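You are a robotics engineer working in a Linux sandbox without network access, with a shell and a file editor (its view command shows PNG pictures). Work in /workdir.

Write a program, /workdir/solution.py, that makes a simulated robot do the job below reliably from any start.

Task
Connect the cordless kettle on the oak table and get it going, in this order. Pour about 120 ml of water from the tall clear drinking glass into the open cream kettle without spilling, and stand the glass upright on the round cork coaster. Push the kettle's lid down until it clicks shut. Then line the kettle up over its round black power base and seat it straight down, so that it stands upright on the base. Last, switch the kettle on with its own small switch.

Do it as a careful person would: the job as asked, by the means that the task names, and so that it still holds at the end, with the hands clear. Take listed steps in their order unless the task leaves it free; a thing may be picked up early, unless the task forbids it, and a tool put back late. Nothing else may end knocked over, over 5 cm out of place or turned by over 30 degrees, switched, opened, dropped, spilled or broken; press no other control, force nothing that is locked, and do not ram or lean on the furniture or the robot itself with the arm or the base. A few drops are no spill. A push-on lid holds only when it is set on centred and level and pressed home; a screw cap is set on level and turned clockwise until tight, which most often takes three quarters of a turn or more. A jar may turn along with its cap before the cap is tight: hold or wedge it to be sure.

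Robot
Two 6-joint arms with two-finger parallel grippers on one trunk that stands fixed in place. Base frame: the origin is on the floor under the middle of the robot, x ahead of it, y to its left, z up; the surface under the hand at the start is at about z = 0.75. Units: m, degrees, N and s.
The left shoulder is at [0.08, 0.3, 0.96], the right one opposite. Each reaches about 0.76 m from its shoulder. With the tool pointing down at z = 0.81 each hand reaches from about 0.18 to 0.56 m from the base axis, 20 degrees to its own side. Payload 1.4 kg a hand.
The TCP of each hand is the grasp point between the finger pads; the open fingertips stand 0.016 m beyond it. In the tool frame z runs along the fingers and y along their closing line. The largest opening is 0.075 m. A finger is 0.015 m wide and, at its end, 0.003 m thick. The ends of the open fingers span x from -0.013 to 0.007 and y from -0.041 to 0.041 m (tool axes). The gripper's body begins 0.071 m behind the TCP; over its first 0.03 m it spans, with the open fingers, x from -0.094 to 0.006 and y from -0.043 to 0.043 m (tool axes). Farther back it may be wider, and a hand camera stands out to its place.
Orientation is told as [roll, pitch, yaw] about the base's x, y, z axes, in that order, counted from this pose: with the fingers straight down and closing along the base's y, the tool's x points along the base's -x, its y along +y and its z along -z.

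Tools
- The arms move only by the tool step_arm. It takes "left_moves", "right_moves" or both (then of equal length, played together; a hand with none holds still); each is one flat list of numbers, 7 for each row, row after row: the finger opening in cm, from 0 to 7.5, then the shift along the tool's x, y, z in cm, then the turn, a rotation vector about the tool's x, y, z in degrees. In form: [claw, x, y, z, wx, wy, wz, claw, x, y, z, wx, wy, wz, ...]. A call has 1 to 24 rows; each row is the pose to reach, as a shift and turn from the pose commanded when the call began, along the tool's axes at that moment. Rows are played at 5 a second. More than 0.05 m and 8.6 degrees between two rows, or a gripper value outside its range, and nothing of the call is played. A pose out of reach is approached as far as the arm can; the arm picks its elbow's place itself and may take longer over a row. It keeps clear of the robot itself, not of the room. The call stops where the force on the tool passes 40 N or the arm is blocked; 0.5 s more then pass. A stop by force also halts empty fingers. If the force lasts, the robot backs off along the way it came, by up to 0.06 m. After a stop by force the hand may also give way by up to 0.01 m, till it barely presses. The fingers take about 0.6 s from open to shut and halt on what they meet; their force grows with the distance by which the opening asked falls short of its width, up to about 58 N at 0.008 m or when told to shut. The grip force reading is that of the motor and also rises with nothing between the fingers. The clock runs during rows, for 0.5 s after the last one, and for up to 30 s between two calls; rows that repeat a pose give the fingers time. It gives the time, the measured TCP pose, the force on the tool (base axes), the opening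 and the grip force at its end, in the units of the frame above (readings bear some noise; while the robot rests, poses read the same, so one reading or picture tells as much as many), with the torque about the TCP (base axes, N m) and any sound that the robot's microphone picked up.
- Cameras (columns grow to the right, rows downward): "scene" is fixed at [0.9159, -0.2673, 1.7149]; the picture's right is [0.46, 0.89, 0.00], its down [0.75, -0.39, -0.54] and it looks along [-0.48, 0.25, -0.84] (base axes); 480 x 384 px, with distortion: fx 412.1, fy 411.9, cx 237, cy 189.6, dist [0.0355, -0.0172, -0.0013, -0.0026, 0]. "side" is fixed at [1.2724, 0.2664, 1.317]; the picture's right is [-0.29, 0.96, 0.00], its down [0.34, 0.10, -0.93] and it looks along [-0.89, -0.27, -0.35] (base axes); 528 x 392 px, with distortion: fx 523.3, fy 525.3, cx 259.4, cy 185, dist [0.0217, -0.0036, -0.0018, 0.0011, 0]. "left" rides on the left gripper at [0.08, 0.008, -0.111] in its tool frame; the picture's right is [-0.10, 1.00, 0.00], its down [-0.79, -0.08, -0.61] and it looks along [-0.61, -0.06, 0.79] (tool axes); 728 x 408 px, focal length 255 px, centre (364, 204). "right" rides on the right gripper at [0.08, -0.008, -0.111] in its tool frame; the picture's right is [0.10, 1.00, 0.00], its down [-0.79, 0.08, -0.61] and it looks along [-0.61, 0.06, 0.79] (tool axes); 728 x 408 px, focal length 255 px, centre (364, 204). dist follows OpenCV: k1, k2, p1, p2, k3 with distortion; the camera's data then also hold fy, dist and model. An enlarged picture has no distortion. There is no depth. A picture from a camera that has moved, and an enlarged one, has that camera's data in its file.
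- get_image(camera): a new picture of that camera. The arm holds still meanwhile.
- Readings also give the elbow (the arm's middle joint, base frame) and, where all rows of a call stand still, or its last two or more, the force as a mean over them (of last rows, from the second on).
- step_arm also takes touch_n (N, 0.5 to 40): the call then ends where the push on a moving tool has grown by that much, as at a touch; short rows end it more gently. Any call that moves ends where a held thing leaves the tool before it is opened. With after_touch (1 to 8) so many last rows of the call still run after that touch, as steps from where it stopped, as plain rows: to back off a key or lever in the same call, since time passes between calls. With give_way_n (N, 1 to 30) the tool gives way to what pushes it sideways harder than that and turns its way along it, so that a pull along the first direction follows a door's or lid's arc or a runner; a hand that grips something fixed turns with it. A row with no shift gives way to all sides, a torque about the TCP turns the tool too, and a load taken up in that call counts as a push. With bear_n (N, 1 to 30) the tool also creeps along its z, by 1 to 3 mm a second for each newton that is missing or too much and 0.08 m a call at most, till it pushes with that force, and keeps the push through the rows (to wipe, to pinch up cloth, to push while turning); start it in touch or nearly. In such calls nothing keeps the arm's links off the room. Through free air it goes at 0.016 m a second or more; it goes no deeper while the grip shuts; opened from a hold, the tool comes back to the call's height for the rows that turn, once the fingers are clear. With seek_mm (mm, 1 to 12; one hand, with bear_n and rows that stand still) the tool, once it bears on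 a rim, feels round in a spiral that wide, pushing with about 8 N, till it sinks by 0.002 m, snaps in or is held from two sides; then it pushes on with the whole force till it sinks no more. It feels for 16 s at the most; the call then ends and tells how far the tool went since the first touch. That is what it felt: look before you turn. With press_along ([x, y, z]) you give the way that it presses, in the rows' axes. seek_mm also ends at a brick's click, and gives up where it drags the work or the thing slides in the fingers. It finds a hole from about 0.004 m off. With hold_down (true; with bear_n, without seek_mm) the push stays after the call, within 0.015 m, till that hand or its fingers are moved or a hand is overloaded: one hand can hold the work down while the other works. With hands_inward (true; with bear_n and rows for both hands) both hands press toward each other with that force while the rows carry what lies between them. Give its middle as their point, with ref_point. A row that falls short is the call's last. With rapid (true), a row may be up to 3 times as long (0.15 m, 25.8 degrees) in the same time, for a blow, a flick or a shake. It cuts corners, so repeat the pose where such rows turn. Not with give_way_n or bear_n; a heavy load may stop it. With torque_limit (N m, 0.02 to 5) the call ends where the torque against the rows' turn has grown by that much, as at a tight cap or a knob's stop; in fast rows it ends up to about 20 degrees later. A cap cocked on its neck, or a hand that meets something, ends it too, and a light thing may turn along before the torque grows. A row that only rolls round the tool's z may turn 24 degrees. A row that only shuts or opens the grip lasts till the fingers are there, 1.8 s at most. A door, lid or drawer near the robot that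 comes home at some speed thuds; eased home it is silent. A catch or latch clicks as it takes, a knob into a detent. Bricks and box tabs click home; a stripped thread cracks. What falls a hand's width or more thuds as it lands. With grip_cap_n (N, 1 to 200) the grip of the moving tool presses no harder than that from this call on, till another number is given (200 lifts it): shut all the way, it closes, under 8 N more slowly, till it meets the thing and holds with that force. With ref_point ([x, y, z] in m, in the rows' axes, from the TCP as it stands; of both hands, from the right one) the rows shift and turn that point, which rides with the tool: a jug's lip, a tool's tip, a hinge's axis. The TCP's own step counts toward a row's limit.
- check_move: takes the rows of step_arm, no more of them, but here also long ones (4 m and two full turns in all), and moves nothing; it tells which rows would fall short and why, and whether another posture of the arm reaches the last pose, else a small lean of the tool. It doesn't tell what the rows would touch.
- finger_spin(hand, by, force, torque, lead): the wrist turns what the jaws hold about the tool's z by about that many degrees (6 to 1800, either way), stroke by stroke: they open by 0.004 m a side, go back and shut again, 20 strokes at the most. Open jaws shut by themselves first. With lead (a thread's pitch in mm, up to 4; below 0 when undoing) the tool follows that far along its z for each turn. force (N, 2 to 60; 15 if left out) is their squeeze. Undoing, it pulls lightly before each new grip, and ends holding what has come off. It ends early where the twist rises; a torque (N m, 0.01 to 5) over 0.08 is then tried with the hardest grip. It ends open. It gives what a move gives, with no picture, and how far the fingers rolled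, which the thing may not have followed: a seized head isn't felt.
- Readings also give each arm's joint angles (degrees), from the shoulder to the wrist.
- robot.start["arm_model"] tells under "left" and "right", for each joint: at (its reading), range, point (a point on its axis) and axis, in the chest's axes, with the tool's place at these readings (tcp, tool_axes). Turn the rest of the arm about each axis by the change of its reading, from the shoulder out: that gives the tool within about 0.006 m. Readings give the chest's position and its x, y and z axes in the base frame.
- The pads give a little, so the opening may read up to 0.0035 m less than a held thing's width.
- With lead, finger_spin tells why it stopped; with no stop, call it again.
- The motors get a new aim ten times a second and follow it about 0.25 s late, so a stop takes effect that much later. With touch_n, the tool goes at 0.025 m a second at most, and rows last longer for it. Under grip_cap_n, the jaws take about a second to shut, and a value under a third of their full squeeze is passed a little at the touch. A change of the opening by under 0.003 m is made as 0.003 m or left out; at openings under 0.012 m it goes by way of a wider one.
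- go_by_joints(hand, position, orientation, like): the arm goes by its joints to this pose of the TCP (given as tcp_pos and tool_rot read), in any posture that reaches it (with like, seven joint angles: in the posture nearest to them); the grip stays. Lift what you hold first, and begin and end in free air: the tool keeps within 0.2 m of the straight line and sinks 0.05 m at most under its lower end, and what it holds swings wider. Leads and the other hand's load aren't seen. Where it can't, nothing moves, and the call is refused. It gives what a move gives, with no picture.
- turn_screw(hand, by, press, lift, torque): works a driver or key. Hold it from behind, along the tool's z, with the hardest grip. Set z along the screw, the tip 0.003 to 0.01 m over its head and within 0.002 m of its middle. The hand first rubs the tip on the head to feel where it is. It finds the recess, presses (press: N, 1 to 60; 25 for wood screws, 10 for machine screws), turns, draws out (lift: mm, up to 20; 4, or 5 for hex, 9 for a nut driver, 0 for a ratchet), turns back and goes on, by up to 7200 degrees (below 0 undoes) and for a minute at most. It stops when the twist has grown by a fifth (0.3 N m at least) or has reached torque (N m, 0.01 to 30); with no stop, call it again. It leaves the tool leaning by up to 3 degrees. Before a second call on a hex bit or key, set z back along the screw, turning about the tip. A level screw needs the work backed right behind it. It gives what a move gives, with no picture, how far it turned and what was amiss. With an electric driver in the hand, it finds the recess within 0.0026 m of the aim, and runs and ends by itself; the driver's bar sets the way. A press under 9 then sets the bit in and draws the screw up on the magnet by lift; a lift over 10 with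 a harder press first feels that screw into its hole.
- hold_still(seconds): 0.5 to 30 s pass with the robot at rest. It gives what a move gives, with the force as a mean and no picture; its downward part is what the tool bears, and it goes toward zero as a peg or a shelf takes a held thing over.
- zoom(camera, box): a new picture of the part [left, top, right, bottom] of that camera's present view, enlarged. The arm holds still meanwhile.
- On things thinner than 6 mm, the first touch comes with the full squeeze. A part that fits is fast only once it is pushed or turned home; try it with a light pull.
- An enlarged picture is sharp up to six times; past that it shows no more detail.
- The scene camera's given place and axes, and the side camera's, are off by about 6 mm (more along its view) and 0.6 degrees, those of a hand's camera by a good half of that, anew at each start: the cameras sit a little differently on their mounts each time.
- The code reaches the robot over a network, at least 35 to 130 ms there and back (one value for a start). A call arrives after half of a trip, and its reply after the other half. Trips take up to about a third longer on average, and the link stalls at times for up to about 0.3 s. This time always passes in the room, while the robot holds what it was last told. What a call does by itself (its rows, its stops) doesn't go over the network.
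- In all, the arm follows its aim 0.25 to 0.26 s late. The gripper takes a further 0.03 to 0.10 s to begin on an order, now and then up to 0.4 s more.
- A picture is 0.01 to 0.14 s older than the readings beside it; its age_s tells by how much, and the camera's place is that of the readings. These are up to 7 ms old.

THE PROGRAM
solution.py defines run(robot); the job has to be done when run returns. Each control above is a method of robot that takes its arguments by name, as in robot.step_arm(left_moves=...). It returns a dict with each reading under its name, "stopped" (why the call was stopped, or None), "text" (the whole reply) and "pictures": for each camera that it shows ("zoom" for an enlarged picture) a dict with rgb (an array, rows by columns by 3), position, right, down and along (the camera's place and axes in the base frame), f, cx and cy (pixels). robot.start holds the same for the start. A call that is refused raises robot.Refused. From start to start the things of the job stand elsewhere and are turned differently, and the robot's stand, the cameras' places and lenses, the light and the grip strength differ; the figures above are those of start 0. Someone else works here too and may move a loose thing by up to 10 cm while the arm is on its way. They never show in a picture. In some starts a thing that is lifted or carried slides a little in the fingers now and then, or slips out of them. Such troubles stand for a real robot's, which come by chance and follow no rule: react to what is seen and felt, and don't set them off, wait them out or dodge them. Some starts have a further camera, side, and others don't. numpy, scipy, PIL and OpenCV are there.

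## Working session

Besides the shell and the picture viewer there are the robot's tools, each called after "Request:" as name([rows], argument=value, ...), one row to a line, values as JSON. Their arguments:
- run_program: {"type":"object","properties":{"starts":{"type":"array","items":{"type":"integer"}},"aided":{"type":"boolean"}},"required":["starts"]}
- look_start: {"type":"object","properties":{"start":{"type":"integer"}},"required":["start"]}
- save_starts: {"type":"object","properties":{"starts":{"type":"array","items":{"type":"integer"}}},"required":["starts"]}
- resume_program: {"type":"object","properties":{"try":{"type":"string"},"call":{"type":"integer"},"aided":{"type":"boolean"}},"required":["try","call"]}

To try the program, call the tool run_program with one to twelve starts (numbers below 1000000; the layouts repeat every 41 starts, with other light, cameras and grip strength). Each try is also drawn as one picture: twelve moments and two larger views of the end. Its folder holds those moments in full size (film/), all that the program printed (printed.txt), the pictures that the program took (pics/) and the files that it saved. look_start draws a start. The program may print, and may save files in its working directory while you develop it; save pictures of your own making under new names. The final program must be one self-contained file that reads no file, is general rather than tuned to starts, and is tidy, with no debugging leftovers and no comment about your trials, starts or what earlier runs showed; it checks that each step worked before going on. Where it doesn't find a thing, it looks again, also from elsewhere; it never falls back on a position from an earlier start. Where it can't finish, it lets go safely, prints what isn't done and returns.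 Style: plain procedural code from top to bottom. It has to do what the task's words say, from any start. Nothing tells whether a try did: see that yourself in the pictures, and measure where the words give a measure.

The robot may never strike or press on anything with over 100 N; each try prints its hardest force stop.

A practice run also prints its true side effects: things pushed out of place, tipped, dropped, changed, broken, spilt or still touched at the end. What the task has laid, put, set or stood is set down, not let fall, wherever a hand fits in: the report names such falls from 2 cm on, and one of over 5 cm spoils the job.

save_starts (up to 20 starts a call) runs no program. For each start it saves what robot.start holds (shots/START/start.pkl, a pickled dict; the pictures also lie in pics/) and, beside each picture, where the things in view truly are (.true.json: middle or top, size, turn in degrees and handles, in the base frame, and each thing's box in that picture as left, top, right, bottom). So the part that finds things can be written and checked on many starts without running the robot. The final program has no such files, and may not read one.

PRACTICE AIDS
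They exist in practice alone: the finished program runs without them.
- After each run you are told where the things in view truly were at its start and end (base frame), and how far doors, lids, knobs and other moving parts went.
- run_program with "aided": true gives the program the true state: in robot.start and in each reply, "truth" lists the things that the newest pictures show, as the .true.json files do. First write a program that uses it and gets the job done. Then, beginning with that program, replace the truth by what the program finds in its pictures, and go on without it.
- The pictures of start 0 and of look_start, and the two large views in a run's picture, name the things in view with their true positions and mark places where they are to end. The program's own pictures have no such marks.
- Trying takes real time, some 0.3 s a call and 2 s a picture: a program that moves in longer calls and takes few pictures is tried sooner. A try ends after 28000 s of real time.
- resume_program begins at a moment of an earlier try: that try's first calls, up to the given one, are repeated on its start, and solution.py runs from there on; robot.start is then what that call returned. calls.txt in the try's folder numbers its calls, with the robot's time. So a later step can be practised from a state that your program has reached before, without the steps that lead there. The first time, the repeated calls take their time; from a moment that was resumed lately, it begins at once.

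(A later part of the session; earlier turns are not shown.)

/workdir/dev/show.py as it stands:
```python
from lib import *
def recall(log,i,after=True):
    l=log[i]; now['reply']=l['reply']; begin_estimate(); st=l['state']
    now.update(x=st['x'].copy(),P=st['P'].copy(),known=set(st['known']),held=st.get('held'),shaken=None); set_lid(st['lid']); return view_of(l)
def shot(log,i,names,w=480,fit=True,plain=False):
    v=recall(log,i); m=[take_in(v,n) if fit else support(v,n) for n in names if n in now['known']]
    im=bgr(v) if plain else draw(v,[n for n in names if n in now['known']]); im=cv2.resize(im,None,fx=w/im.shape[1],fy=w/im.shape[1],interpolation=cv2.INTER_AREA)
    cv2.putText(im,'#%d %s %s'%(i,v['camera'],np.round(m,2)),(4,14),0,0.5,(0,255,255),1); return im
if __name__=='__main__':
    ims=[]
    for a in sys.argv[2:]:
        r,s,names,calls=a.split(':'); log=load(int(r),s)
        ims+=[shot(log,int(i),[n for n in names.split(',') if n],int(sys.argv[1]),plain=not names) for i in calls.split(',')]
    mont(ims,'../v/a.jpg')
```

```bash
cd /workdir; cat dev/t_high2.py; diff -r dev/src_e30 src
```

```text
from show import *
def case(log,i):
    global look,look_at
    v=recall(log,i); now['held']=dict(now['held']); g=now['held']['grip'][2,3]
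    views=[v]; j=i+1
    while j<len(log) and log[j]['name']=='zoom' and len(views)<4 and log[j]['kw']['camera'] not in [w['camera'] for w in views]: views.append(view_of(log[j])); j+=1
    t=log[j-1]['truth']['tall glass']; true=g+pose('glass')[2,3]-t['foot_top_z'][0]-0.03*np.sin(t['tilt']*DEG)
    hint=rim_between_fingers(v,g-0.009,g+0.012)[1]; got=None
    if len(views)>2:
        import lib
        lib.look=lambda *a:v; lib.look_at=lambda *a:views[1:]
        try: look_at_hold(True); got=now['held']['grip'][2,3]
        except RuntimeError: got=-1
    return dict(g=g,true=true,hint=hint,got=got)
k=int(sys.argv[1]); out=[]
for f in sorted(glob.glob('/workdir/runs/0[45]*_start*/log.pkl'))[k::2]:
    r,s=int(f.split('/')[3][:3]),int(f.split('start')[1].split('/')[0]); log=load(r,s)
    for i,l in enumerate(log):
        h=l['state'].get('held') if l.get('state') else None
        if h and h['name']=='glass' and l['name']=='get_image' and l['kw'].get('camera')=='right' and 'tall glass' in l['truth']:
            if r<49 and not(log[i+1]['name']=='zoom'):
                v=recall(log,i); g=h['grip'][2,3]; out.append(dict(g=g,true=g,got=None,hint=rim_between_fingers(v,g-0.009,g+0.012)[1],id=(r,s,i))); continue
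            out.append(dict(case(log,i),id=(r,s,i)))
pickle.dump(out,open(f'/tmp/high{k}.pkl','wb'))
diff -r dev/src_e30/p4.py src/p4.py
169c169
< def observe_held(views):
---
> def observe_held(views, *guesses):
172c172
<     for drop, slide, degrees, handicap in ((0, 0.004, 3, 0), (0.005, 0.012, 8, 0.25), (0.035, 0.012, 8, 0.5)):
---
>     for drop, slide, degrees, handicap in ((0, 0.004, 3, 0), (0.005, 0.012, 8, 0.25), (0.035, 0.012, 8, 0.5), *guesses):
diff -r dev/src_e30/p5.py src/p5.py
122c122
< HEADINGS = np.arange(-80, 91, 7) * DEG
---
> HEADINGS, HIGHEST_GRIP = np.arange(-80, 91, 7) * DEG, 0.128
188,191c188,191
< def look_at_hold(highest=0.128):
<     """Correct the grip's height if the right camera shows that the glass has slid down; gives that view."""
<     view, held = look("right"), now["held"]
<     rim, clear = rim_between_fingers(view, *held["grip"][2, 3] + np.array([0.008, 0.072]))
---
> def look_at_hold(all_round=False, more=0.0):
>     """Correct the grip if the glass has slid down: by the right camera, or by all if asked or in doubt."""
>     views, held = [look("right")], now["held"]
>     rim, clear = rim_between_fingers(views[0], *held["grip"][2, 3] + np.array([0.008, 0.072]))
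195c195,205
<     if held["grip"][2, 3] > highest:
---
>     # At the fingertips the rim is seen edge-on and any straight line passes for it, so there it is only a hint.
>     rim, clear = rim_between_fingers(views[0], *held["grip"][2, 3] + np.array([-0.009, 0.012]))
>     if all_round or clear > 0.15 or held["grip"][2, 3] > HIGHEST_GRIP:
>         views += look_at("glass", ["left"] + fixed_cameras(), more)
>         observe_held(views, (GLASS_HEIGHT - rim, 0.012, 8, 0.1 if clear > 0.15 else 0.5))
>     return views
> 
> 
> def check_hold(all_round=False):
>     look_at_hold(all_round)
>     if now["held"]["grip"][2, 3] > HIGHEST_GRIP:
197d206
<     return view
213c222
<     look_at_hold()
---
>     check_hold()
265c274
<     observe_held([look_at_hold()] + look_at("glass", ["left"] + fixed_cameras()))
---
>     check_hold(True)
290c299
<         look_at_hold()
---
>         check_hold()
373,375c382
<         views = [look_at_hold(GLASS_HEIGHT)] + look_at("glass", ["left"] + fixed_cameras(), 0.04)
<         observe_held(views)
<         moved = observe("coaster", views)
---
>         moved = observe("coaster", look_at_hold(True, 0.04))
635a643,644
>                 if here[2, 3] < goal[2, 3] + 0.02:
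>                     carry([at(z=goal[2, 3] + 0.03 - here[2, 3]) @ upright(here)], None, 0.012, 2.5 * DEG)
```

```bash
cd /workdir; cat dev/show.py; cat dev/lib.py | head -60; cat src/p5.py
```

```text
from lib import *
def recall(log,i,after=True):
    l=log[i]; now['reply']=l['reply']; begin_estimate(); st=l['state']
    now.update(x=st['x'].copy(),P=st['P'].copy(),known=set(st['known']),held=st.get('held'),shaken=None); set_lid(st['lid']); return view_of(l)
def shot(log,i,names,w=480,fit=True,plain=False):
    v=recall(log,i); m=[take_in(v,n) if fit else support(v,n) for n in names if n in now['known']]
    im=bgr(v) if plain else draw(v,[n for n in names if n in now['known']]); im=cv2.resize(im,None,fx=w/im.shape[1],fy=w/im.shape[1],interpolation=cv2.INTER_AREA)
    cv2.putText(im,'#%d %s %s'%(i,v['camera'],np.round(m,2)),(4,14),0,0.5,(0,255,255),1); return im
if __name__=='__main__':
    ims=[]
    for a in sys.argv[2:]:
        r,s,names,calls=a.split(':'); log=load(int(r),s)
        ims+=[shot(log,int(i),[n for n in names.split(',') if n],int(sys.argv[1]),plain=not names) for i in calls.split(',')]
    mont(ims,'../v/a.jpg')
import sys,glob; sys.path.insert(0,'/workdir/dev')
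from truth import things,start
from mont import mont
for f in sorted(glob.glob('/workdir/src/p[0-9].py')): exec(compile(open(f).read(),f,'exec'))
import pickle,time
np.set_printoptions(precision=3,suppress=True,linewidth=200)
TN={'kettle':'kettle','base':'kettle base','coaster':'coaster','glass':'tall glass','bowl':'sugar bowl'}
def tpose(th,name):
    t=th[TN[name]]; T=at(*t['centre'][:2],t['foot_top_z'][0])
    return T@rot(2,t['yaw']*DEG)@at(-0.0315) if name=='kettle' else T
def draw(view,names=None,scale=1):
    im=view['rgb'].astype(np.uint8)[:,:,::-1].copy(); im[view['free']==0]=im[view['free']==0]//2+np.array([60,0,0],np.uint8)
    im=cv2.resize(im,None,fx=scale,fy=scale,interpolation=cv2.INTER_CUBIC)
    for n in (now['known'] if names is None else names):
        uv,nn,s,_,_=trace(view,n)
        if len(uv)<2: continue
        sc,fr=[a[0] for a in edge_scores(view,uv[None],nn,s,1.2)]
        for u,c,f in zip(uv,sc,fr):
            if f: cv2.circle(im,tuple(np.round(((u+.5)*scale-.5)*16).astype(int)),18,(0,255,0) if c>0.4 else (0,0,255),-1,shift=4)
    return im
def load(run,s='*'):
    f=glob.glob('/workdir/runs/%03d_start%s/log.pkl'%(run,s))[0]; log=pickle.load(open(f,'rb')); rep=None
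    for l in log:
        if 'left_tcp_pos' in l['r']: rep=l['r']
        l['reply']=rep
    return log
def pic(p): return dict(p,rgb=cv2.imdecode(np.frombuffer(p['rgb'],np.uint8),1))
def view_of(l,c=None):
    now['reply']=l['reply']; k=c or list(l['r']['pictures'])[0]
    return make_view(c or l['kw']['camera'],pic(l['r']['pictures'][k]))
def bgr(v): return v['rgb'].astype(np.uint8)[:,:,::-1].copy()

def runs(run): return sorted(int(f.split('start')[1].split('/')[0]) for f in glob.glob('/workdir/runs/%03d_start*/log.pkl'%run))
def err(th,n,T):
    E=inv(tpose(th,n))@T; return np.linalg.norm(E[:2,3])*1000,six_of(E)[5]/DEG


# ---------------------------------------------------------------- the kettle's place

# With its handle to the left, the kettle is open to the right hand and handy for the left one.
HANDY = at(0.48, 0.02, TABLE) @ rot(2, 95 * DEG)


def sliding_grips():
    """Ways onto the handle and the rim for sliding the kettle round, with opening, width and a cost."""
    slopes = [30, 45, 60] if touches_base(pose("kettle")) else [30, 45]
    aside, down = grid(np.arange(-60, 61, 15) * DEG, np.array(slopes) * DEG)
    handle = at(0.123, 0, 0.11) @ pointing(np.pi + aside, down) @ at(z=0.002)
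    grips = [(grip @ at(z=[-0.075, -0.035, 0]), 0.05, 0.023, 0.001 * abs(turn)) for grip, turn in zip(handle, aside)]
    for side in (-1, 1) * (now["lid"] > 0):
        rim = rot(2, side * 142 * DEG) @ at(0.058, 0, 0.184) @ rot(1, -6 * DEG) @ pointing(-side * np.pi / 2, 40 * DEG)
        grips.append((at(z=np.array([0.07, 0.04, 0])) @ rim, 0.04, 0.009, 0.005))
    return grips


def awkwardness(T):
    crowding = sum(np.maximum(0.19 - apart(T, pose(name)), 0) for name in ("glass", "coaster"))
    return 0.03 * np.abs(wrap(yaw_of(T) - yaw_of(HANDY))) + 0.15 * apart(T, HANDY) + 0.25 * crowding


def handy_paths(least_gain):
    """Paths along which the kettle may be slid nearer to its handy place, and what each of them gains."""
    K = pose("kettle")
    shifts = [(0, 0), (0.04, 0), (-0.04, 0), (0, 0.04), (0.04, 0.04), (-0.04, 0.04)]
    spots = np.vstack([HANDY[:2, 3] + shifts, K[:2, 3]])
    spot, share = grid(np.arange(len(spots)), [1, 0.8, 0.55, 0.3])
    t = np.linspace(0, 1, 9)[1:]
    x, y = K[:2, 3, None, None] + (spots[spot] - K[:2, 3]).T[..., None] * t
    paths = at(x, y, TABLE) @ rot(2, yaw_of(K) + wrap(yaw_of(HANDY) - yaw_of(K)) * share[:, None] * t)
    gains = awkwardness(K) - awkwardness(paths[:, -1])
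    return paths[gains > least_gain], gains[gains > least_gain]


def best_stroke(paths, gains):
    """The hand, grip and path that gain most while leaving room; None if there is no room for any."""
    K, best = pose("kettle"), (0.0, None)
    # If the kettle lies on the base, only the path's end can be clear of that.
    base = at(z=-1.0 * touches_base(K)) @ pose("base")
    for hand in HANDS:
        for ways, opening, width, cost in sliding_grips() * (len(paths) > 0):
            merits = rate(hand, (K @ ways)[None], opening, "kettle")
            if merits[0] > 0:
                sliding = supposing("base", base, rate, hand, paths @ ways[-1], width, "kettle", ways[-1])
                leaving = rate(hand, paths[:, -1:] @ ways[0], opening, "kettle", ways[0])
                merits = np.minimum(merits, np.minimum(sliding, leaving))
                merits = np.where(merits > 0, merits + gains - cost - 0.004 * (hand == "right"), -1)
                if merits.max() > best[0]:
                    best = merits.max(), (hand, ways, opening, width, paths[merits.argmax()])
    return best[1]


def drag(path):
    carry(path, 0.0, 0.012, 4 * DEG)
    if tilt_of(pose("kettle")) > 2.5 * DEG:
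        carry([at(*pose("kettle")[:2, 3], TABLE) @ rot(2, yaw_of(pose("kettle")))], 0.0, 0.006, 2 * DEG)


def see_slid_kettle(hand):
    stands_at("kettle", pose("kettle"), 0.012, 7)
    observe("kettle", [look(hand)] + look_at("kettle", [other_hand(hand)]))


def slide_kettle(hand, ways, opening, width, path):
    """Slide the kettle along a path. It twists between the pads and trails; a second move makes up for that."""
    reach(hand, "kettle", ways, opening)
    grasp(hand, "kettle", opening, width)
    drag(path)
    see_slid_kettle(hand)
    grip = now["held"]["grip"] = inv(pose("kettle")) @ tool_pose(hand)
    rest, out = line(pose("kettle"), path[-1], 0.004, 2 * DEG)[:, None], grip @ now["way_out"][hand]
    free = (rate(hand, rest @ grip, width, "kettle", grip) > 0) & (rate(hand, rest @ out, opening, "kettle", out) > 0)
    rest = rest[np.logical_and.accumulate(free), 0]
    if len(rest) > 2:
        drag(rest)
    let_go()
    see_slid_kettle(hand)
    travel(hand, survey_poses(hand)[0], WIDEST)


def make_handy(needs):
    """Slide the kettle round on the table until the arms have room for all that is still to come."""
    before = np.inf
    for strokes_left in range(4, -1, -1):
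        least, present = min(plan()[0] for plan in needs), awkwardness(pose("kettle"))
        if least > (0.012 if present < before - 0.002 else 0) or strokes_left == 0:
            break
        stroke, before = best_stroke(*handy_paths(0.002 if least < 0.004 else 0.007)), present
        if stroke is None:
            break
        slide_kettle(*stroke)
    if least < 0:
        raise RuntimeError("the kettle cannot be brought to a handy place")


def draw_off_base():
    """Slide the kettle, which has come to lean on the rim of its base, down onto the table."""
    K, middle = pose("kettle"), pose("base")[:2, 3]
    aside, far = grid(np.array([0, -25, 25, -45, 45]) * DEG, [0.195, 0.235])
    away = np.arctan2(K[1, 3] - middle[1], K[0, 3] - middle[0]) + aside
    spots = np.linspace(K[:2, 3], middle + np.c_[far * np.cos(away), far * np.sin(away)], 9)[1:]
    paths = resting("kettle", *spots.T, yaw_of(K))
    stroke = best_stroke(paths, 0.03 - 0.1 * apart(paths[:, -1], K))
    if stroke is None:
        raise RuntimeError("the kettle cannot be taken off the rim of its base")
    slide_kettle(*stroke)


# ---------------------------------------------------------------- pouring

WANTED_DROP = 120e-6 / (np.pi * BORE ** 2)
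FILL_LEVELS = 0.058, 0.14  # between these the water is looked for at first
FULL_GLASS, WATER_PER_METRE = 4.7, 9810 * np.pi * BORE ** 2  # newtons
# The ways onto the glass, the best first: the hand comes level or from above, to one of several grips.
GLASS_WAYS = [at(-np.array(back), 0, height + np.array(up)) @ pointing(0, down * DEG)
              for back, up in (([0.075, 0.04, 0], [0, 0, 0]), ([0.03, 0.02, 0], [0.105, 0.045, 0]))
              for height, down in ((0.1, 24), (0.105, 28), (0.115, 32), (0.095, 20))]
HEADINGS, HIGHEST_GRIP = np.arange(-80, 91, 7) * DEG, 0.128
# At each tilt of the glass: how far its lip is past the kettle's middle, and how high over the rim.
POUR_TILTS = np.array([0, 30, 50, 62, 75, 91]) * DEG
POUR_LIP = [-0.1, -0.085, -0.055, -0.022, -0.02, -0.02], [0.06, 0.06, 0.06, 0.048, 0.04, 0.04]


def pour_poses(toward, spin, tilt):
    past, over = [np.interp(tilt, POUR_TILTS, values) for values in POUR_LIP]
    lip = at(*pose("kettle")[:3, 3]) @ rot(2, toward) @ at(past, 0, KETTLE_HEIGHT + over)
    return lip @ rot(1, tilt) @ at(-GLASS_RADIUS, 0, -GLASS_HEIGHT) @ rot(2, spin)


def plan_pour(grip):
    """The merit of the best way to pour, its direction, and how the hand is turned against that."""
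    toward, spin = grid(np.arange(60, 131, 7) * DEG, np.arange(-55, -4, 10) * DEG)
    poses = pour_poses(toward[:, None], spin[:, None], POUR_TILTS)
    merits = rate("right", poses @ grip, 2 * GLASS_RADIUS, "glass", grip, FULL_GLASS)
    merits = np.minimum(merits, 2 * (0.047 - sinkage("right", poses[:, -2], "glass", grip, FULL_GLASS)))
    as_before = (toward == now["poured_by"][0]) & (spin == now["poured_by"][1])
    best = np.argmax(merits + 0.003 * (as_before - np.abs(spin + 30 * DEG)) - 0.001 * np.abs(toward - 100 * DEG))
    return merits[best], toward[best], spin[best]


def glass_merits(T, ways):
    """For each of HEADINGS, how well the hand can take the glass at T, or leave it there."""
    spots, grip = at(*T[:3, 3]) @ rot(2, HEADINGS)[:, None], ways[-1]
    empty = supposing("glass", T, rate, "right", spots @ ways, WIDEST, "glass")
    laden = rate("right", at(z=np.array([0.025, 0.04])) @ spots @ grip, 2 * GLASS_RADIUS, "glass", grip, FULL_GLASS)
    return np.minimum(empty, laden)


def over_coaster(ways):
    """The merit of the best way to hold the glass just over the coaster, and that pose."""
    top = pose("coaster") @ at(z=COASTER_HEIGHT)
    merits, poses = glass_merits(top, ways), at(*top[:2, 3], top[2, 3] + 0.028) @ rot(2, HEADINGS)
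    best = np.argmax(merits - 0.001 * np.abs(HEADINGS - 40 * DEG))
    return merits[best], poses[best]


def on_show(grip, used=()):
    """A free pose, away from those used already, in which the glass is held up to the left hand's camera."""
    x, y, z, heading = grid([0.41, 0.37, 0.45, 0.5], [-0.17, -0.13, -0.22, -0.27], [0.06, 0.12], [60, 45, 30])
    poses = at(x, y, TABLE + z) @ rot(2, heading * DEG)
    merits = rate("right", poses[:, None] @ grip, 2 * GLASS_RADIUS, "glass", grip, FULL_GLASS)
    first, *others = [np.linalg.norm((poses - T)[:, :3, 3], axis=1) for T in [poses[0], *used]]
    return poses[np.argmax(merits - 0.03 * first - sum(0.01 * (gaps < 0.045) for gaps in others) + 1e-5 * heading)]


def plan_glass(to_pour=True):
    """The merit, heading and ways for taking the glass, such that they suit the coaster and the pouring too."""
    options = []
    for rank, ways in enumerate(GLASS_WAYS):
        merit, goal = over_coaster(ways)
        if to_pour:
            merit, goal = min(merit, plan_pour(ways[-1])[0]), on_show(ways[-1])
        merits = np.minimum(glass_merits(pose("glass"), ways), merit + 0.003)
        options += [(merit - 0.0007 * rank - 0.001 * abs(heading - yaw_of(goal)), heading, ways, goal)
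                    for merit, heading in zip(merits, HEADINGS) if merit > 0]
    for option in sorted(options, key=lambda option: -option[0]):
        _, heading, ways, goal = option
        paths = carry_paths(at(*pose("glass")[:2, 3], TABLE + 0.03) @ rot(2, heading), goal)[0]
        if rate("right", paths @ ways[-1], 2 * GLASS_RADIUS, "glass", ways[-1], FULL_GLASS).max() > 0:
            return option
    return -1, None, None, None


def look_at_hold(all_round=False, more=0.0):
    """Correct the grip if the glass has slid down: by the right camera, or by all if asked or in doubt."""
    views, held = [look("right")], now["held"]
    rim, clear = rim_between_fingers(views[0], *held["grip"][2, 3] + np.array([0.008, 0.072]))
    if clear > 0.2:
        held["grip"] = at(z=GLASS_HEIGHT - rim) @ held["grip"]
        follow()
    # At the fingertips the rim is seen edge-on and any straight line passes for it, so there it is only a hint.
    rim, clear = rim_between_fingers(views[0], *held["grip"][2, 3] + np.array([-0.009, 0.012]))
    if all_round or clear > 0.15 or held["grip"][2, 3] > HIGHEST_GRIP:
        views += look_at("glass", ["left"] + fixed_cameras(), more)
        observe_held(views, (GLASS_HEIGHT - rim, 0.012, 8, 0.1 if clear > 0.15 else 0.5))
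    return views


def check_hold(all_round=False):
    look_at_hold(all_round)
    if now["held"]["grip"][2, 3] > HIGHEST_GRIP:
        raise RuntimeError("the glass has slid down in the fingers")


def take_glass(to_pour):
    """Set the left hand to watch, then take the glass with the right one and lift it."""
    merit, heading, ways, goal = plan_glass(to_pour)
    if merit < 0:
        raise RuntimeError("there is no way to take the glass")
    stops = list(at(*pose("glass")[:3, 3]) @ rot(2, heading) @ ways)
    if to_pour:
        stops += list(pour_poses(*plan_pour(ways[-1])[1:], POUR_TILTS) @ ways[-1])
    watch("left", "glass", goal, stops + [goal @ ways[-1]])
    now["x"][SLOT["glass"]][5] = heading
    reach("right", "glass", ways, WIDEST)
    grasp("right", "glass", WIDEST, 0.059)
    lift(0.035, glass_weight())
    check_hold()


def glass_weight():
    return FULL_GLASS - WATER_PER_METRE * (now["full"] - now["level"])


def wedges():
    """Tilts of the glass, and the levels at which the water stops running out at them."""
    tilts, x = np.linspace(60, 89, 200)[:, None] * DEG, np.linspace(-BORE, BORE, 200)
    depth = GLASS_HEIGHT - GLASS_FLOOR + 0.003 / np.cos(tilts) - (BORE - x) * np.tan(tilts)
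    levels = GLASS_FLOOR + np.average(np.maximum(depth, 0), 1, np.sqrt(np.maximum(BORE ** 2 - x ** 2, 0)))
    return tilts[:, 0], np.minimum.accumulate(levels)


def tilt_that_keeps(level):
    tilts, levels = wedges()
    return np.interp(-level, -levels, tilts)


def read_level(readings, cameras, lowest, highest):
    """Add readings of the water's level; gives the weightiest level, and whether several agree on it clearly."""
< truncated lines 293-391 >
...vel"], 0.4, *FILL_LEVELS)
    else:
        now["level"] = level_in_hand(now["level"], 0.08, now["level"] - 0.016, now["full"] + 0.005)
    goal = now["full"] - WANTED_DROP
    for _ in range(8):
        if now["level"] < goal + 0.0022:
            print(f"Poured about {(now['full'] - now['level']) / WANTED_DROP * 120:.0f} ml.")
            return
        now["poured_by"] = bring_to_kettle()
        tip_glass(*now["poured_by"], tilt_that_keeps(goal + 0.11 * (now["level"] - goal)) + now["lag"])
        # A glass that has turned between the pads was tipped less than was thought, which teaches little.
        turned = show_glass()
        expected, doubt = now["level"] + 0.13 * turned, 0.016 + 0.13 * turned
        now["level"] = level_in_hand(expected, 0.08, expected - doubt, expected + doubt)
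        lacking = now["tipped"] - now["lag"] - tilt_that_keeps(now["level"])
        now["lag"] += 0.6 * np.clip(lacking, -3 * DEG, (1 if turned < 1.5 * DEG else 0.2) * DEG)
    raise RuntimeError("the water is not down to its mark")


def plan_coaster():
    grip = now["held"]["grip"]
    merit, goal = over_coaster(np.array([grip @ now["way_out"]["right"], grip]))
    if merit < 0:
        raise RuntimeError("the coaster is out of reach")
    return goal


def stand_glass():
    """Stand the glass in the middle of the coaster, and see that it is there."""
    if now["held"] is None:
        if apart(pose("glass"), pose("coaster")) < 0.014:
            return
        take_glass(False)
    else:
        goal = plan_coaster()
        watch("left", "coaster", goal, np.array([pose("glass"), goal]) @ now["held"]["grip"])
        observe("coaster", look_at("coaster", ["left"]))
    for _ in range(4):
        goal = plan_coaster()
        carry(way_to(goal))
        moved = observe("coaster", look_at_hold(True, 0.04))
        learn_trim("right")
        if moved < 0.015:
            break
    # The soft arm reaches a little farther out as it comes down.
    spot = pose("coaster")[:2, 3] - 0.005 * unit((pose("coaster") - arm_root("right"))[:2, 3])
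    set_down(at(*spot, TABLE + COASTER_HEIGHT - 0.001) @ rot(2, yaw_of(goal)))
    let_go()
    views = [look("right")] + look_at("glass", ["left"], 0.04)
    observe("coaster", views)
    observe("glass", views)
    if apart(pose("glass"), pose("coaster")) > 0.014:
        raise RuntimeError("the glass is not in the middle of the coaster")
    travel("right", survey_poses("right")[0], WIDEST)


# ---------------------------------------------------------------- the lid

def best_of(paths, opening, cost):
    """The merit of the best of some paths on the kettle for the left hand, and that path."""
    merits = rate("left", pose("kettle") @ paths, opening, "kettle")
    best = np.argmax(merits - cost)
    return merits[best], paths[best]


def plan_lid():
    """Both fingertips come up behind the open lid and push it along its arc."""
    aside, down = grid(np.arange(-40, 41, 10) * DEG, np.array([30, 40, 50]) * DEG)
    lids = lid_pose(LID_OPEN - np.array([0, 0, 8, 16, 24]) * DEG)
    spots = lids @ at(-0.02, 0, 0.204 + np.array([0.07, 0.025, 0, 0, 0]))
    paths = at(*spots[:, :3, 3].T) @ pointing(np.pi + aside, down)[:, None] @ at(z=-0.014)
    return best_of(paths, 0.06, 0.004 * np.abs(aside) + 0.004 * np.abs(down - 40 * DEG))


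def plan_press():
    heading, down = grid(np.arange(0, 360, 15) * DEG, np.array([45, 55, 65, 75]) * DEG)
    paths = at(-0.008, 0, 0.203 + np.array([0.06, 0.015, 0])) @ pointing(heading, down)[:, None] @ inv(TCP_TO_TIP)
    return best_of(paths, 0.05, -0.005 * down)


def press_until_click(hand, T, depths):
    """Press straight down from a pose, a little deeper each time; tells whether something clicked."""
    clicks = now["clicks"]
    for depth in depths:
        move(hand, at(z=-depth) @ T, 0.005)
        if now["clicks"] > clicks:
            break
    return now["clicks"] > clicks


def see_lid():
    """Settle from the pictures whether the lid is open or down, by which outline finds more edges."""
    for _ in range(3):
        views = look_at("kettle", list(HANDS) + fixed_cameras())
        kept, lid = snapshot(), now["lid"]
        edges, seen = {0.0: 0.0, LID_OPEN: 15.0}, False
        for angle in edges:
            set_lid(angle)
            merits = []
            for view in views:
                merits.append(take_in(view, "kettle"))
                edges[angle] += outline_scores(view, "kettle")[0].sum()
            seen = seen or convincing(merits)
            restore(kept)
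        set_lid(max(edges, key=edges.get) if seen else lid)
        if observe("kettle", views) < 0.015 and seen:
            return
    raise RuntimeError("the lid is not clearly to be seen")


def shut_lid():
    """Push the lid over; unless it has clicked by then, press it home."""
    clicks = now["clicks"]
    see_lid()
    if now["lid"] > 0:
        make_handy([plan_lid])
        path = plan_lid()[1]
        reach("left", "kettle", path[:2], 0.06)
        drive("left", joints_for("left", pose("kettle") @ path[2:]), 0.008, 3 * DEG)
        call("hold_still", seconds=1.0)
        leave("left", pose("kettle") @ path[0])
        see_lid()
    if now["lid"] == 0 and now["clicks"] == clicks:
        make_handy([plan_press])
        path = plan_press()[1]
        reach("left", "kettle", path[:2], 0.05)
        press_until_click("left", pose("kettle") @ path[2], np.arange(0.005, 0.031, 0.005))
        leave("left", pose("kettle") @ path[0])
        see_lid()
    if now["lid"] > 0:
        raise RuntimeError("the lid is still open")


# ---------------------------------------------------------------- the base

FULL_KETTLE = 11.3  # newtons
# The fingers pinch the handle and stand against the wall with their tips, which bears the kettle's leverage.
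CARRY_WAYS = at([0.112, 0.09, 0.068], 0, [0.222, 0.155, 0.125]) @ pointing(np.pi, 50 * DEG) @ inv(TCP_TO_TIP)
SEAT_YAWS = np.arange(170, 256, 5) * DEG


def taking_merit():
    return rate("left", (pose("kettle") @ CARRY_WAYS)[None], 0.045, "kettle")[0]


def plan_switch():
    """The merit of the best way for the shut fingers down onto the switch's paddle, and that path."""
    aside, down, roll = [a * DEG for a in grid(np.arange(-90, 91, 15), np.arange(35, 76, 10), np.arange(-40, 41, 20))]
    turns = pointing(np.pi + aside, down) @ rot(2, roll)
    paths = SWITCH @ at(0.004, 0, np.array([0.053, 0.025, 0.003])) @ turns[:, None] @ inv(TCP_TO_TIP)
    cost = 0.003 * np.abs(aside) + 0.005 * np.abs(down - 45 * DEG) + 0.005 * np.abs(roll)
    clear = rate("left", pose("kettle") @ paths[:, :2], 0.0) > 0
    return best_of(paths[clear], 0.0, cost[clear]) if clear.any() else (-1, None)


def plan_seat(grip):
    """The merit of the best way to turn the kettle on its base, with its switch in reach, and that pose."""
    seats = at(*pose("base")[:2, 3], TABLE + BASE_SEAT) @ rot(2, SEAT_YAWS)[:, None]
    laden = rate("left", at(z=np.array([0.024, 0.036])) @ seats @ grip, 0.02, "kettle", grip, FULL_KETTLE)
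    merits = np.minimum(laden, [supposing("kettle", seat, taking_merit) for seat in seats[:, 0]])
    sunk = sinkage("left", seats[:, 0], "kettle", grip, FULL_KETTLE)
    for i in np.argsort(0.15 * sunk + 0.005 * np.abs(SEAT_YAWS - 220 * DEG) - merits):
        if merits[i] > 0 and supposing("kettle", seats[i, 0], plan_switch)[0] > 0.012:
            return merits[i], seats[i, 0]
    return merits.max(), seats[merits.argmax(), 0]


def plan_carry():
    """The merit of taking the kettle, with its lid down, where it stands and carrying it to its base."""
    grip, lid = CARRY_WAYS[-1], now["lid"]
    now["lid"] = 0.0
    merit, seat = plan_seat(grip)
    paths = carry_paths(at(z=0.045) @ upright(pose("kettle")), at(z=0.024) @ seat)[0]
    merit = min(merit, taking_merit(), rate("left", paths @ grip, 0.02, "kettle", grip, FULL_KETTLE).max())
    now["lid"] = lid
    return min(merit, 2 * (0.084 - sinkage("left", paths[0, 0], "kettle", grip, FULL_KETTLE))), seat


def off_centre():
    return (pose("kettle") - pose("base"))[:2, 3]


def is_seated():
    """Whether the kettle stands in its base. A lean that comes back at each seating is put up with more and more."""
    return np.linalg.norm(off_centre()) < 0.007 and tilt_of(pose("kettle")) < (4.75 + 0.75 * now["seatings"]) * DEG


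def look_at_seat():
    """Update the held kettle and its base from all sides; gives how far the base has gone."""
    views = [look(camera, (pose("base") @ at(z=0.07))[:3, 3], 0.19) for camera in ["right"] + fixed_cameras()]
    views.insert(0, look("left"))
    observe_held(views)
    return observe("base", views)


def seat_kettle():
    """Carry the kettle over its base, line it up and lower it; if it lands off centre, lift it and aim off."""
    if is_seated():
        return
    if touches_base(pose("kettle")) and taking_merit() < 0:
        draw_off_base()
    if not touches_base(pose("kettle")):
        make_handy([plan_carry])
    stops = np.array([pose("kettle"), at(z=0.03) @ plan_carry()[1]]) @ CARRY_WAYS[-1]
    watch("right", "base", at(z=0.06) @ pose("base"), stops)
    if not touches_base(pose("kettle")):
        observe("base", look_at("base", ["right"]))
    reach("left", "kettle", CARRY_WAYS, 0.045)
    set_opening("left", 0.028)
    move("left", pose("kettle") @ at(-0.015) @ CARRY_WAYS[-1], 0.005)
    grasp("left", "kettle", 0.045, 0.021)
    lift(0.045, FULL_KETTLE)
    observe_held([look("left")] + look_at("kettle", ["right"] + fixed_cameras()))
    if now["held"]["grip"][2, 3] > CARRY_WAYS[-1, 2, 3] + 0.018:
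        raise RuntimeError("the kettle has slid down in the fingers")
    learn_trim("left")
    drift = np.zeros(2)
    for _ in range(4):
        for _ in range(4):
            merit, seat = plan_seat(now["held"]["grip"])
            if merit < 0:
                raise RuntimeError("the base is out of reach")
            seat = at(*-drift) @ seat
            carry(np.concatenate([way_to(at(z=0.024) @ seat), [at(z=0.036) @ seat]]), None, 0.045, 8 * DEG)
            look_at_seat()
            learn_trim("left")
            if np.linalg.norm(off_centre() + drift) < 0.006:
                break
        set_down(at(*pose("base")[:2, 3] - drift, seat[2, 3]) @ rot(2, yaw_of(seat)))
        look_at_seat()
        if is_seated():
            break
        drift = np.clip(drift + off_centre(), -0.015, 0.015)
        lift(0.036, FULL_KETTLE)
    else:
        raise RuntimeError("the kettle does not land in the middle of its base")
    let_go()
    now["seatings"] += 1
    views = [look("left")] + look_at("base", ["right"] + fixed_cameras(), 0.05)
    observe("base", views)
    observe("kettle", views)
    if not is_seated():
        raise RuntimeError("the kettle is not seated on its base")


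# ---------------------------------------------------------------- the switch

def lamp_is_lit():
    """Whether the left camera shows the blue lamp on the switch's paddle."""
    paddle = pose("kettle") @ SWITCH
    view = look("left", paddle[:3, 3], 0.04)
    corners = project(view, place(paddle, rings((0.016, 0.003), (0.016, -0.012))))
    inside = cv2.fillConvexPoly(np.zeros_like(view["free"]), cv2.convexHull(corners.astype(np.int32)), 1)
    red, _, blue = view["rgb"][inside > 0].T
    return np.sum(blue - red > 35) > 0.001 * len(red) + 5


def switch_on():
    """Press the paddle down with the shut fingers until it clicks, and see that its lamp stays lit."""
    seat_kettle()
    merit, path = plan_switch()
    if merit < 0:
        raise RuntimeError("the switch is out of reach")
    reach("left", "kettle", path[:2], 0.0)
    if not lamp_is_lit():
        press_until_click("left", pose("kettle") @ path[2], np.arange(0.002, 0.017, 0.002))
    leave("left", pose("kettle") @ path[0])
    if not lamp_is_lit():
        raise RuntimeError("the switch's lamp is not lit")


# ---------------------------------------------------------------- the job

# Each step in words, its function, and the things that must be seen before it is tried again.
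STEPS = [("pouring the water into the kettle", pour, ["kettle", "glass"]),
         ("standing the glass on the coaster", stand_glass, ["glass"]),
         ("shutting the lid", shut_lid, ["kettle"]),
         ("seating the kettle on its base", seat_kettle, ["kettle"]),
         ("switching the kettle on", switch_on, ["kettle"])]


def begin(robot):
    now.update(robot=robot, reply=robot.start, clicks=0, wall=0.475, wanted={}, held=None)
    now.update(full=None, level=None, tipped=None, poured_by=(None, None), lag=0.35 * DEG, seatings=0)
    now.update(aim={hand: read_pose(hand) for hand in HANDS}, trim={hand: np.zeros(6) for hand in HANDS},
               opening=dict.fromkeys(HANDS, WIDEST), way_out=dict.fromkeys(HANDS), shunned={hand: [] for hand in HANDS})
    begin_estimate()
    now["whole"] = {camera: make_view(camera, picture) for camera, picture in robot.start["pictures"].items()}
    for hand in HANDS:
        rise(hand)
        see_fingers(now["whole"][hand])


def put_back():
    """Stand what is held where it was taken; or right where it is, if that is near or there is no way."""
    held = now["held"]
    if held["weight"] > 0 and still_held():
        follow()
        here, goal = pose(held["name"]), held["home"]
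        try:
            if apart(here, goal) > 0.03:
                if here[2, 3] < goal[2, 3] + 0.02:
                    carry([at(z=goal[2, 3] + 0.03 - here[2, 3]) @ upright(here)], None, 0.012, 2.5 * DEG)
                carry(np.concatenate([way_to(at(z=0.025) @ goal), [at(z=0.037) @ goal]]), None, 0.04, 8 * DEG)
        except RuntimeError as trouble:
            print(f"The {held['name']} cannot be taken back: {trouble}.")
        if still_held():
            here = pose(held["name"])
            set_down(resting(held["name"], here[0, 3], here[1, 3], yaw_of(here)))


def withdraw(hand):
    draw_back(hand)
    travel(hand, survey_poses(hand)[0], WIDEST)


def clear_hands():
    """Put down and let go of what is held, and take both hands up and away."""
    actions = [(put_back,), (let_go,)] if now["held"] else []
    for action, *arguments in actions + [(withdraw, hand) for hand in HANDS]:
        try:
            action(*arguments)
        except (RuntimeError, now["robot"].Refused) as trouble:
            print(f"Trouble with clearing the hands: {trouble}.")


def run(robot):
    begin(robot)
    for number, (words, step, needed) in enumerate(STEPS):
        for attempt in range(7):
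            try:
                know_all()
                if attempt:
                    survey(WORK, needed)
                step()
                break
            except (RuntimeError, robot.Refused) as trouble:
                print(f"Trouble with {words}: {trouble}.")
                clear_hands()
        else:
            print("Not done: " + "; ".join(words for words, _, _ in STEPS[number:]) + ".")
            return
    clear_hands()
    print("All steps are done.")
```

```bash
cd /workdir; cat src/p4.py
```

```text
# ---------------------------------------------------------------- looking

# The parts of the table in which the things are searched, as two corners each.
AREAS = {"kettle": ((0.3, -0.22), (0.72, 0.4)), "base": ((0.27, 0.08), (0.72, 0.5)),
         "coaster": ((0.33, -0.46), (0.8, 0.0)), "bowl": ((0.25, -0.5), (0.65, -0.15)),
         "glass": ((0.22, -0.45), (0.78, 0.03))}
WORK = ["kettle", "base", "coaster", "glass"]
MIDDLE = {"kettle": (0.13, 0.22), "base": (0.01, 0.16), "coaster": (0.0, 0.13), "glass": (0.09, 0.14)}


def see_fingers(view):
    """Correct a hand camera's mount by where it shows its own wide open fingers."""
    take_in(dict(view, free=np.ones_like(view["free"]), maps={}), "fingers")
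    view["free"] = free_of_robot(view)


def look(camera, around=None, radius=None):
    """A new view from a camera: all that it sees, or enlarged around a point."""
    if around is None:
        view = make_view(camera, call("get_image", camera=camera)["pictures"][camera])
        if read_opening(camera) > WIDEST - 0.001:
            see_fingers(view)
        return view
    whole = dict(now["whole"][camera], joints={hand: read_joints(hand) for hand in HANDS})
    spot = place(inv(camera_pose(whole)), np.array([around]))[0]
    size = np.array(whole["rgb"].shape[1::-1])
    half = np.minimum(size * np.maximum(radius * whole["f"][0] / np.linalg.norm(spot) / size[1], 1 / 12), size / 2)
    middle = np.clip(to_pixels(whole, spot), half, size - half)
    box = np.r_[middle - half, middle + half].round().astype(int).tolist()
    return make_view(camera, call("zoom", camera=camera, box=box)["pictures"]["zoom"])


def fixed_cameras():
    return [camera for camera in ("scene", "side") if camera in now["whole"]]


def look_at(name, cameras, more=0.0):
    height, radius = MIDDLE[name]
    return [look(camera, (pose(name) @ at(z=height))[:3, 3], radius + more) for camera in cameras]


def survey(names, needed):
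    """Find these things from above the table, with a second try from other places."""
    for spot in range(2):
        for hand in HANDS:
            if not holds(hand):
                travel(hand, survey_poses(hand)[spot], WIDEST)
        views = [look(hand) for hand in HANDS] + [look("right", (0.47, -0.2, 0.82), 0.2)]
        for camera in fixed_cameras():
            views += [look(camera, (0.5, -0.22, 0.82), 0.25), look(camera, (0.5, 0.15, 0.87), 0.3)]
        near = {name: pose(name)[:2, 3] + [[-0.14], [0.14]] for name in now["known"] if spot == 0}
        names = [name for name in names if not find(name, views, *near.get(name, AREAS[name]))]
        if not names:
            break
    if set(names) & set(needed):
        raise RuntimeError("not found: " + ", ".join(names))


def know_all():
    missing = [name for name in AREAS if name not in now["known"]]
    if set(missing) & set(WORK):
        survey(missing, WORK)
        now["wall"] = max(now["wall"], pose("base")[1, 3] + 0.165)


def convincing(merits):
    """Whether two views are sure of a thing, or one is and the others do not outweigh it."""
    return sum(merit > SURE for merit in merits) > 1 or min(max(merits), sum(merits)) > SURE


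def observe(name, views):
    """Update a standing thing from new views, and from more if need be; gives how far it has gone."""
    before, views = pose(name), list(views)
    loosen(name, spread([0.0015, 0.0015, 0], [0, 0, name == "kettle"]))
    kept = snapshot()
    merits = [take_in(view, name) for view in views]
    for camera in list(HANDS) + fixed_cameras():
        if not convincing(merits) and all(view["camera"] != camera for view in views):
            views += look_at(name, [camera], 0.1)
            merits.append(take_in(views[-1], name))
    if convincing(merits) and unlike(before, pose(name)) > 0.015:
        # The thing has moved, so its old place must not be used to correct the cameras.
        T = pose(name)
        restore(kept)
        stands_at(name, T, 0.012, 5)
        merits = [take_in(view, name) for view in views]
    if not convincing(merits):
        restore(kept)
        faintly_there = min(merits) > -0.06 and max(merits) > 0
        if not find(name, views, before[:2, 3] - 0.13, before[:2, 3] + 0.13) and not faintly_there:
            raise RuntimeError(f"the {name} is not where it was")
    return unlike(before, pose(name))


def watch(hand, name, T, other_poses):
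    """Bring the idle hand's camera to see a thing at T, out of the way of the other hand at the given poses."""
    target = (T @ at(z=MIDDLE[name][0]))[:3, 3]
    x, y, z, dip = grid([0.2, 0.26, 0.32, 0.42], HANDS[hand] * np.array([-0.04, 0.03, 0.1, 0.17, 0.25]),
                        [0.98, 1.04, 1.1, 1.17], np.array([12, 18]) * DEG)
    eyes = np.c_[x, y, z][:, None]
    down = np.arctan2(z - target[2], np.hypot(target[0] - x, target[1] - y))
    poses = at(x, y, z) @ pointing(np.arctan2(target[1] - y, target[0] - x), down + dip) @ at(*-CAMERA_SPOT)
    rays = eyes + np.linspace(0.05, 0.7, 12)[:, None] * (target - eyes)
    centres, radii = arm_balls(hand, joints_for(hand, poses))
    centres, radii = np.concatenate([centres, poses[:, None, :3, 3]], 1), np.r_[radii, 0.05]
    other = other_hand(hand)
    busy = joints_for(other, np.asarray(other_poses))
    room = np.min([room_at(hand, poses, WIDEST)] + [(from_arm(other, q, centres) - radii).min(1) / 2 for q in busy], 0)
    gaps = [from_thing(thing, pose(thing), rays) for thing in {"kettle", "bowl"} & now["known"]]
    sight = np.min(gaps + [from_arm(other, busy[-1], rays)], (0, 2))
    distance = np.linalg.norm(target - eyes[:, 0], axis=1)
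    merit = np.minimum(sight, 0.04) - 0.03 * np.abs(down - 38 * DEG) - 0.05 * distance
    travel(hand, poses[np.argmax(merit - 5 * np.maximum(0.025 - room, 0))], WIDEST)


# ---------------------------------------------------------------- holding

def holds(hand):
    return now["held"] is not None and now["held"]["hand"] == hand


def look_again(hand, name):
    if observe(name, [look(hand)]) > 0.025:
        raise RuntimeError(f"the {name} has been moved")


def reach(hand, name, ways, opening):
    """Bring the tool to the last of some poses on a thing, looking at the thing from each of them."""
    travel(hand, pose(name) @ ways[0], opening, name)
    now["way_out"][hand] = inv(ways[-1]) @ ways[0]
    for way in list(ways[1:]) + [ways[-1]]:
        look_again(hand, name)
        learn_trim(hand)
        move(hand, pose(name) @ way, 0.015)


def grasp(hand, name, opening, width):
    """Shut the fingers and check by their gap that they hold the thing."""
    set_opening(hand, 0.0)
    now["held"] = {"hand": hand, "name": name, "grip": inv(pose(name)) @ tool_pose(hand), "home": pose(name),
                   "opening": opening, "width": width, "weight": 0.0}
    if not still_held():
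        raise RuntimeError(f"the fingers have missed the {name}")


def still_held():
    return abs(read_opening(now["held"]["hand"]) - now["held"]["width"]) < 0.006


def follow(slide=0.001, degrees=0.5):
    """Tie the held thing to its hand in the estimate; it may have slid and turned that much between the pads."""
    hand, name, grip = [now["held"][key] for key in ("hand", "name", "grip")]
    nudges = 1e-5 * np.vstack([np.zeros(SIZE + 6), np.eye(SIZE + 6)])
    x = now["x"] + nudges[:, :SIZE]
    tools = stand(hand, x) @ links(hand, read_joints(hand) + x[:, SLOT[hand]][:, :6])[3]
    sixes = np.array([six_of(T) for T in tools @ pose_of(nudges[:, SIZE:]) @ inv(grip)])
    J = wrap(sixes[1:] - sixes[0]).T / 1e-5
    A = np.eye(SIZE)
    A[SLOT[name]] = J[:, :SIZE]
    slip = J[:, SIZE:] * spread([slide, 0.3 * slide, slide], [0.4 * degrees, degrees, 0.4 * degrees])
    now["x"] = now["x"].copy()
    now["x"][SLOT[name]] = sixes[0]
    now["P"] = A @ now["P"] @ A.T + 1e-12 * np.eye(SIZE)
    now["P"][SLOT[name], SLOT[name]] += slip @ slip.T


def observe_held(views, *guesses):
    """Update from new views how the held thing lies in the hand: as before, or slid a little, or a long way."""
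    held, kept, fits = now["held"], snapshot(), []
    for drop, slide, degrees, handicap in ((0, 0.004, 3, 0), (0.005, 0.012, 8, 0.25), (0.035, 0.012, 8, 0.5), *guesses):
        loosen(held["hand"], np.r_[np.full(6, 0.2 * DEG), np.zeros(12)])
        follow(slide, degrees)
        now["x"][SLOT[held["name"]]][2] -= drop
        merits = [take_in(view, held["name"]) for view in views]
        if convincing(merits):
            fits.append((sum(merits) - handicap, snapshot()))
        restore(kept)
    if not fits:
        raise RuntimeError(f"the {held['name']} is not seen in the hand")
    restore(max(fits, key=lambda fit: fit[0])[1])
    held["grip"] = inv(pose(held["name"])) @ tool_pose(held["hand"])


def carry(poses, weights=None, step=0.03, angle=6 * DEG):
    """Take the held thing through some poses, aiming off for the weight that the arm bears at each."""
    held = now["held"]
    hand = held["hand"]
    weights = np.broadcast_to(held["weight"] if weights is None else weights, len(poses))
    q = joints_for(hand, np.asarray(poses) @ held["grip"])
    held["weight"] = weights[-1]
    drive(hand, q, step, angle, sag_of(hand, q, held["name"], held["grip"]) * weights[:, None])
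    if not still_held():
        raise RuntimeError(f"the {held['name']} has slipped from the fingers")
    follow()


def upright(T):
    return at(*T[:3, 3]) @ rot(2, yaw_of(T))


def lift(height, weight):
    """Raise the held thing to an upright pose, taking up its weight bit by bit."""
    T = pose(now["held"]["name"])
    poses = np.concatenate([[T], line(T, at(z=height) @ upright(T), height / 8.5)])
    carry(poses, weight * np.minimum(np.linspace(0.2, 1.5, len(poses)), 1), 0.012, 2.5 * DEG)


def carry_paths(start, goal):
    """Ways from one upright pose to another, straight or bowed, turning early or late, and their costs."""
    dx, dy, up, late = [a[:, None] for a in grid([0, -0.06, 0.06], [0, -0.06, 0.06], [0, 0.05, 0.12], [1, 0.5, 2])]
    t = np.linspace(0, 1, 15)[1:]
    bow, (x, y, z), shift = 4 * t * (1 - t), start[:3, 3], (goal - start)[:3, 3]
    climb = 1 - (1 - t) ** 4 if shift[2] > 0 else t ** 2
    spots = at(x + t * shift[0] + bow * dx, y + t * shift[1] + bow * dy, z + climb * shift[2] + bow * up)
    turns = rot(2, yaw_of(start) + wrap(yaw_of(goal) - yaw_of(start)) * t ** late)
    return spots @ turns, (0.02 * np.hypot(dx, dy) + 0.15 * up + 0.0003 * (late != 1))[:, 0]


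def way_to(goal):
    """The best way for the held thing to an upright pose."""
    held = now["held"]
    paths, costs = carry_paths(upright(pose(held["name"])), goal)
    merits = rate(held["hand"], paths @ held["grip"], held["width"], held["name"], held["grip"], held["weight"])
    if merits.max() < 0:
        raise RuntimeError(f"there is no free way for the {held['name']}")
    return paths[np.argmax(merits - costs)]


def set_down(goal):
    """Lower the held thing straight onto its place, until that bears all its weight."""
    held = now["held"]
    weights = held["weight"] * np.r_[np.ones(5), np.linspace(0.8, 0, 5)]
    for _ in range(6):
        height = pose(held["name"])[2, 3] - goal[2, 3]
        carry(at(z=height * np.r_[np.linspace(0.8, 0, 5), np.zeros(5)]) @ goal, weights, 0.007, 2 * DEG)
        sunk = goal[2, 3] - pose(held["name"])[2, 3]
        if sunk < 0.008:
            break
        # The arm has sagged on, so the thing is still in the air: it sits higher in the fingers than was thought.
        held["grip"] = at(z=-sunk) @ held["grip"]
        follow()


def leave(hand, T):
    now["way_out"][hand] = None
    move(hand, T)


def draw_back(hand):
    if now["way_out"][hand] is not None:
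        leave(hand, tool_pose(hand) @ now["way_out"][hand])


def let_go():
    """Ease the arm, open the fingers and draw them back the way they came."""
    held = now["held"]
    hand = held["hand"]
    follow()
    now["held"], now["trim"][hand] = None, np.zeros(6)
    stands_at(held["name"], pose(held["name"]), 0.006, 4)
    drive(hand, true_joints(hand))
    set_opening(hand, held["opening"])
    draw_back(hand)
```

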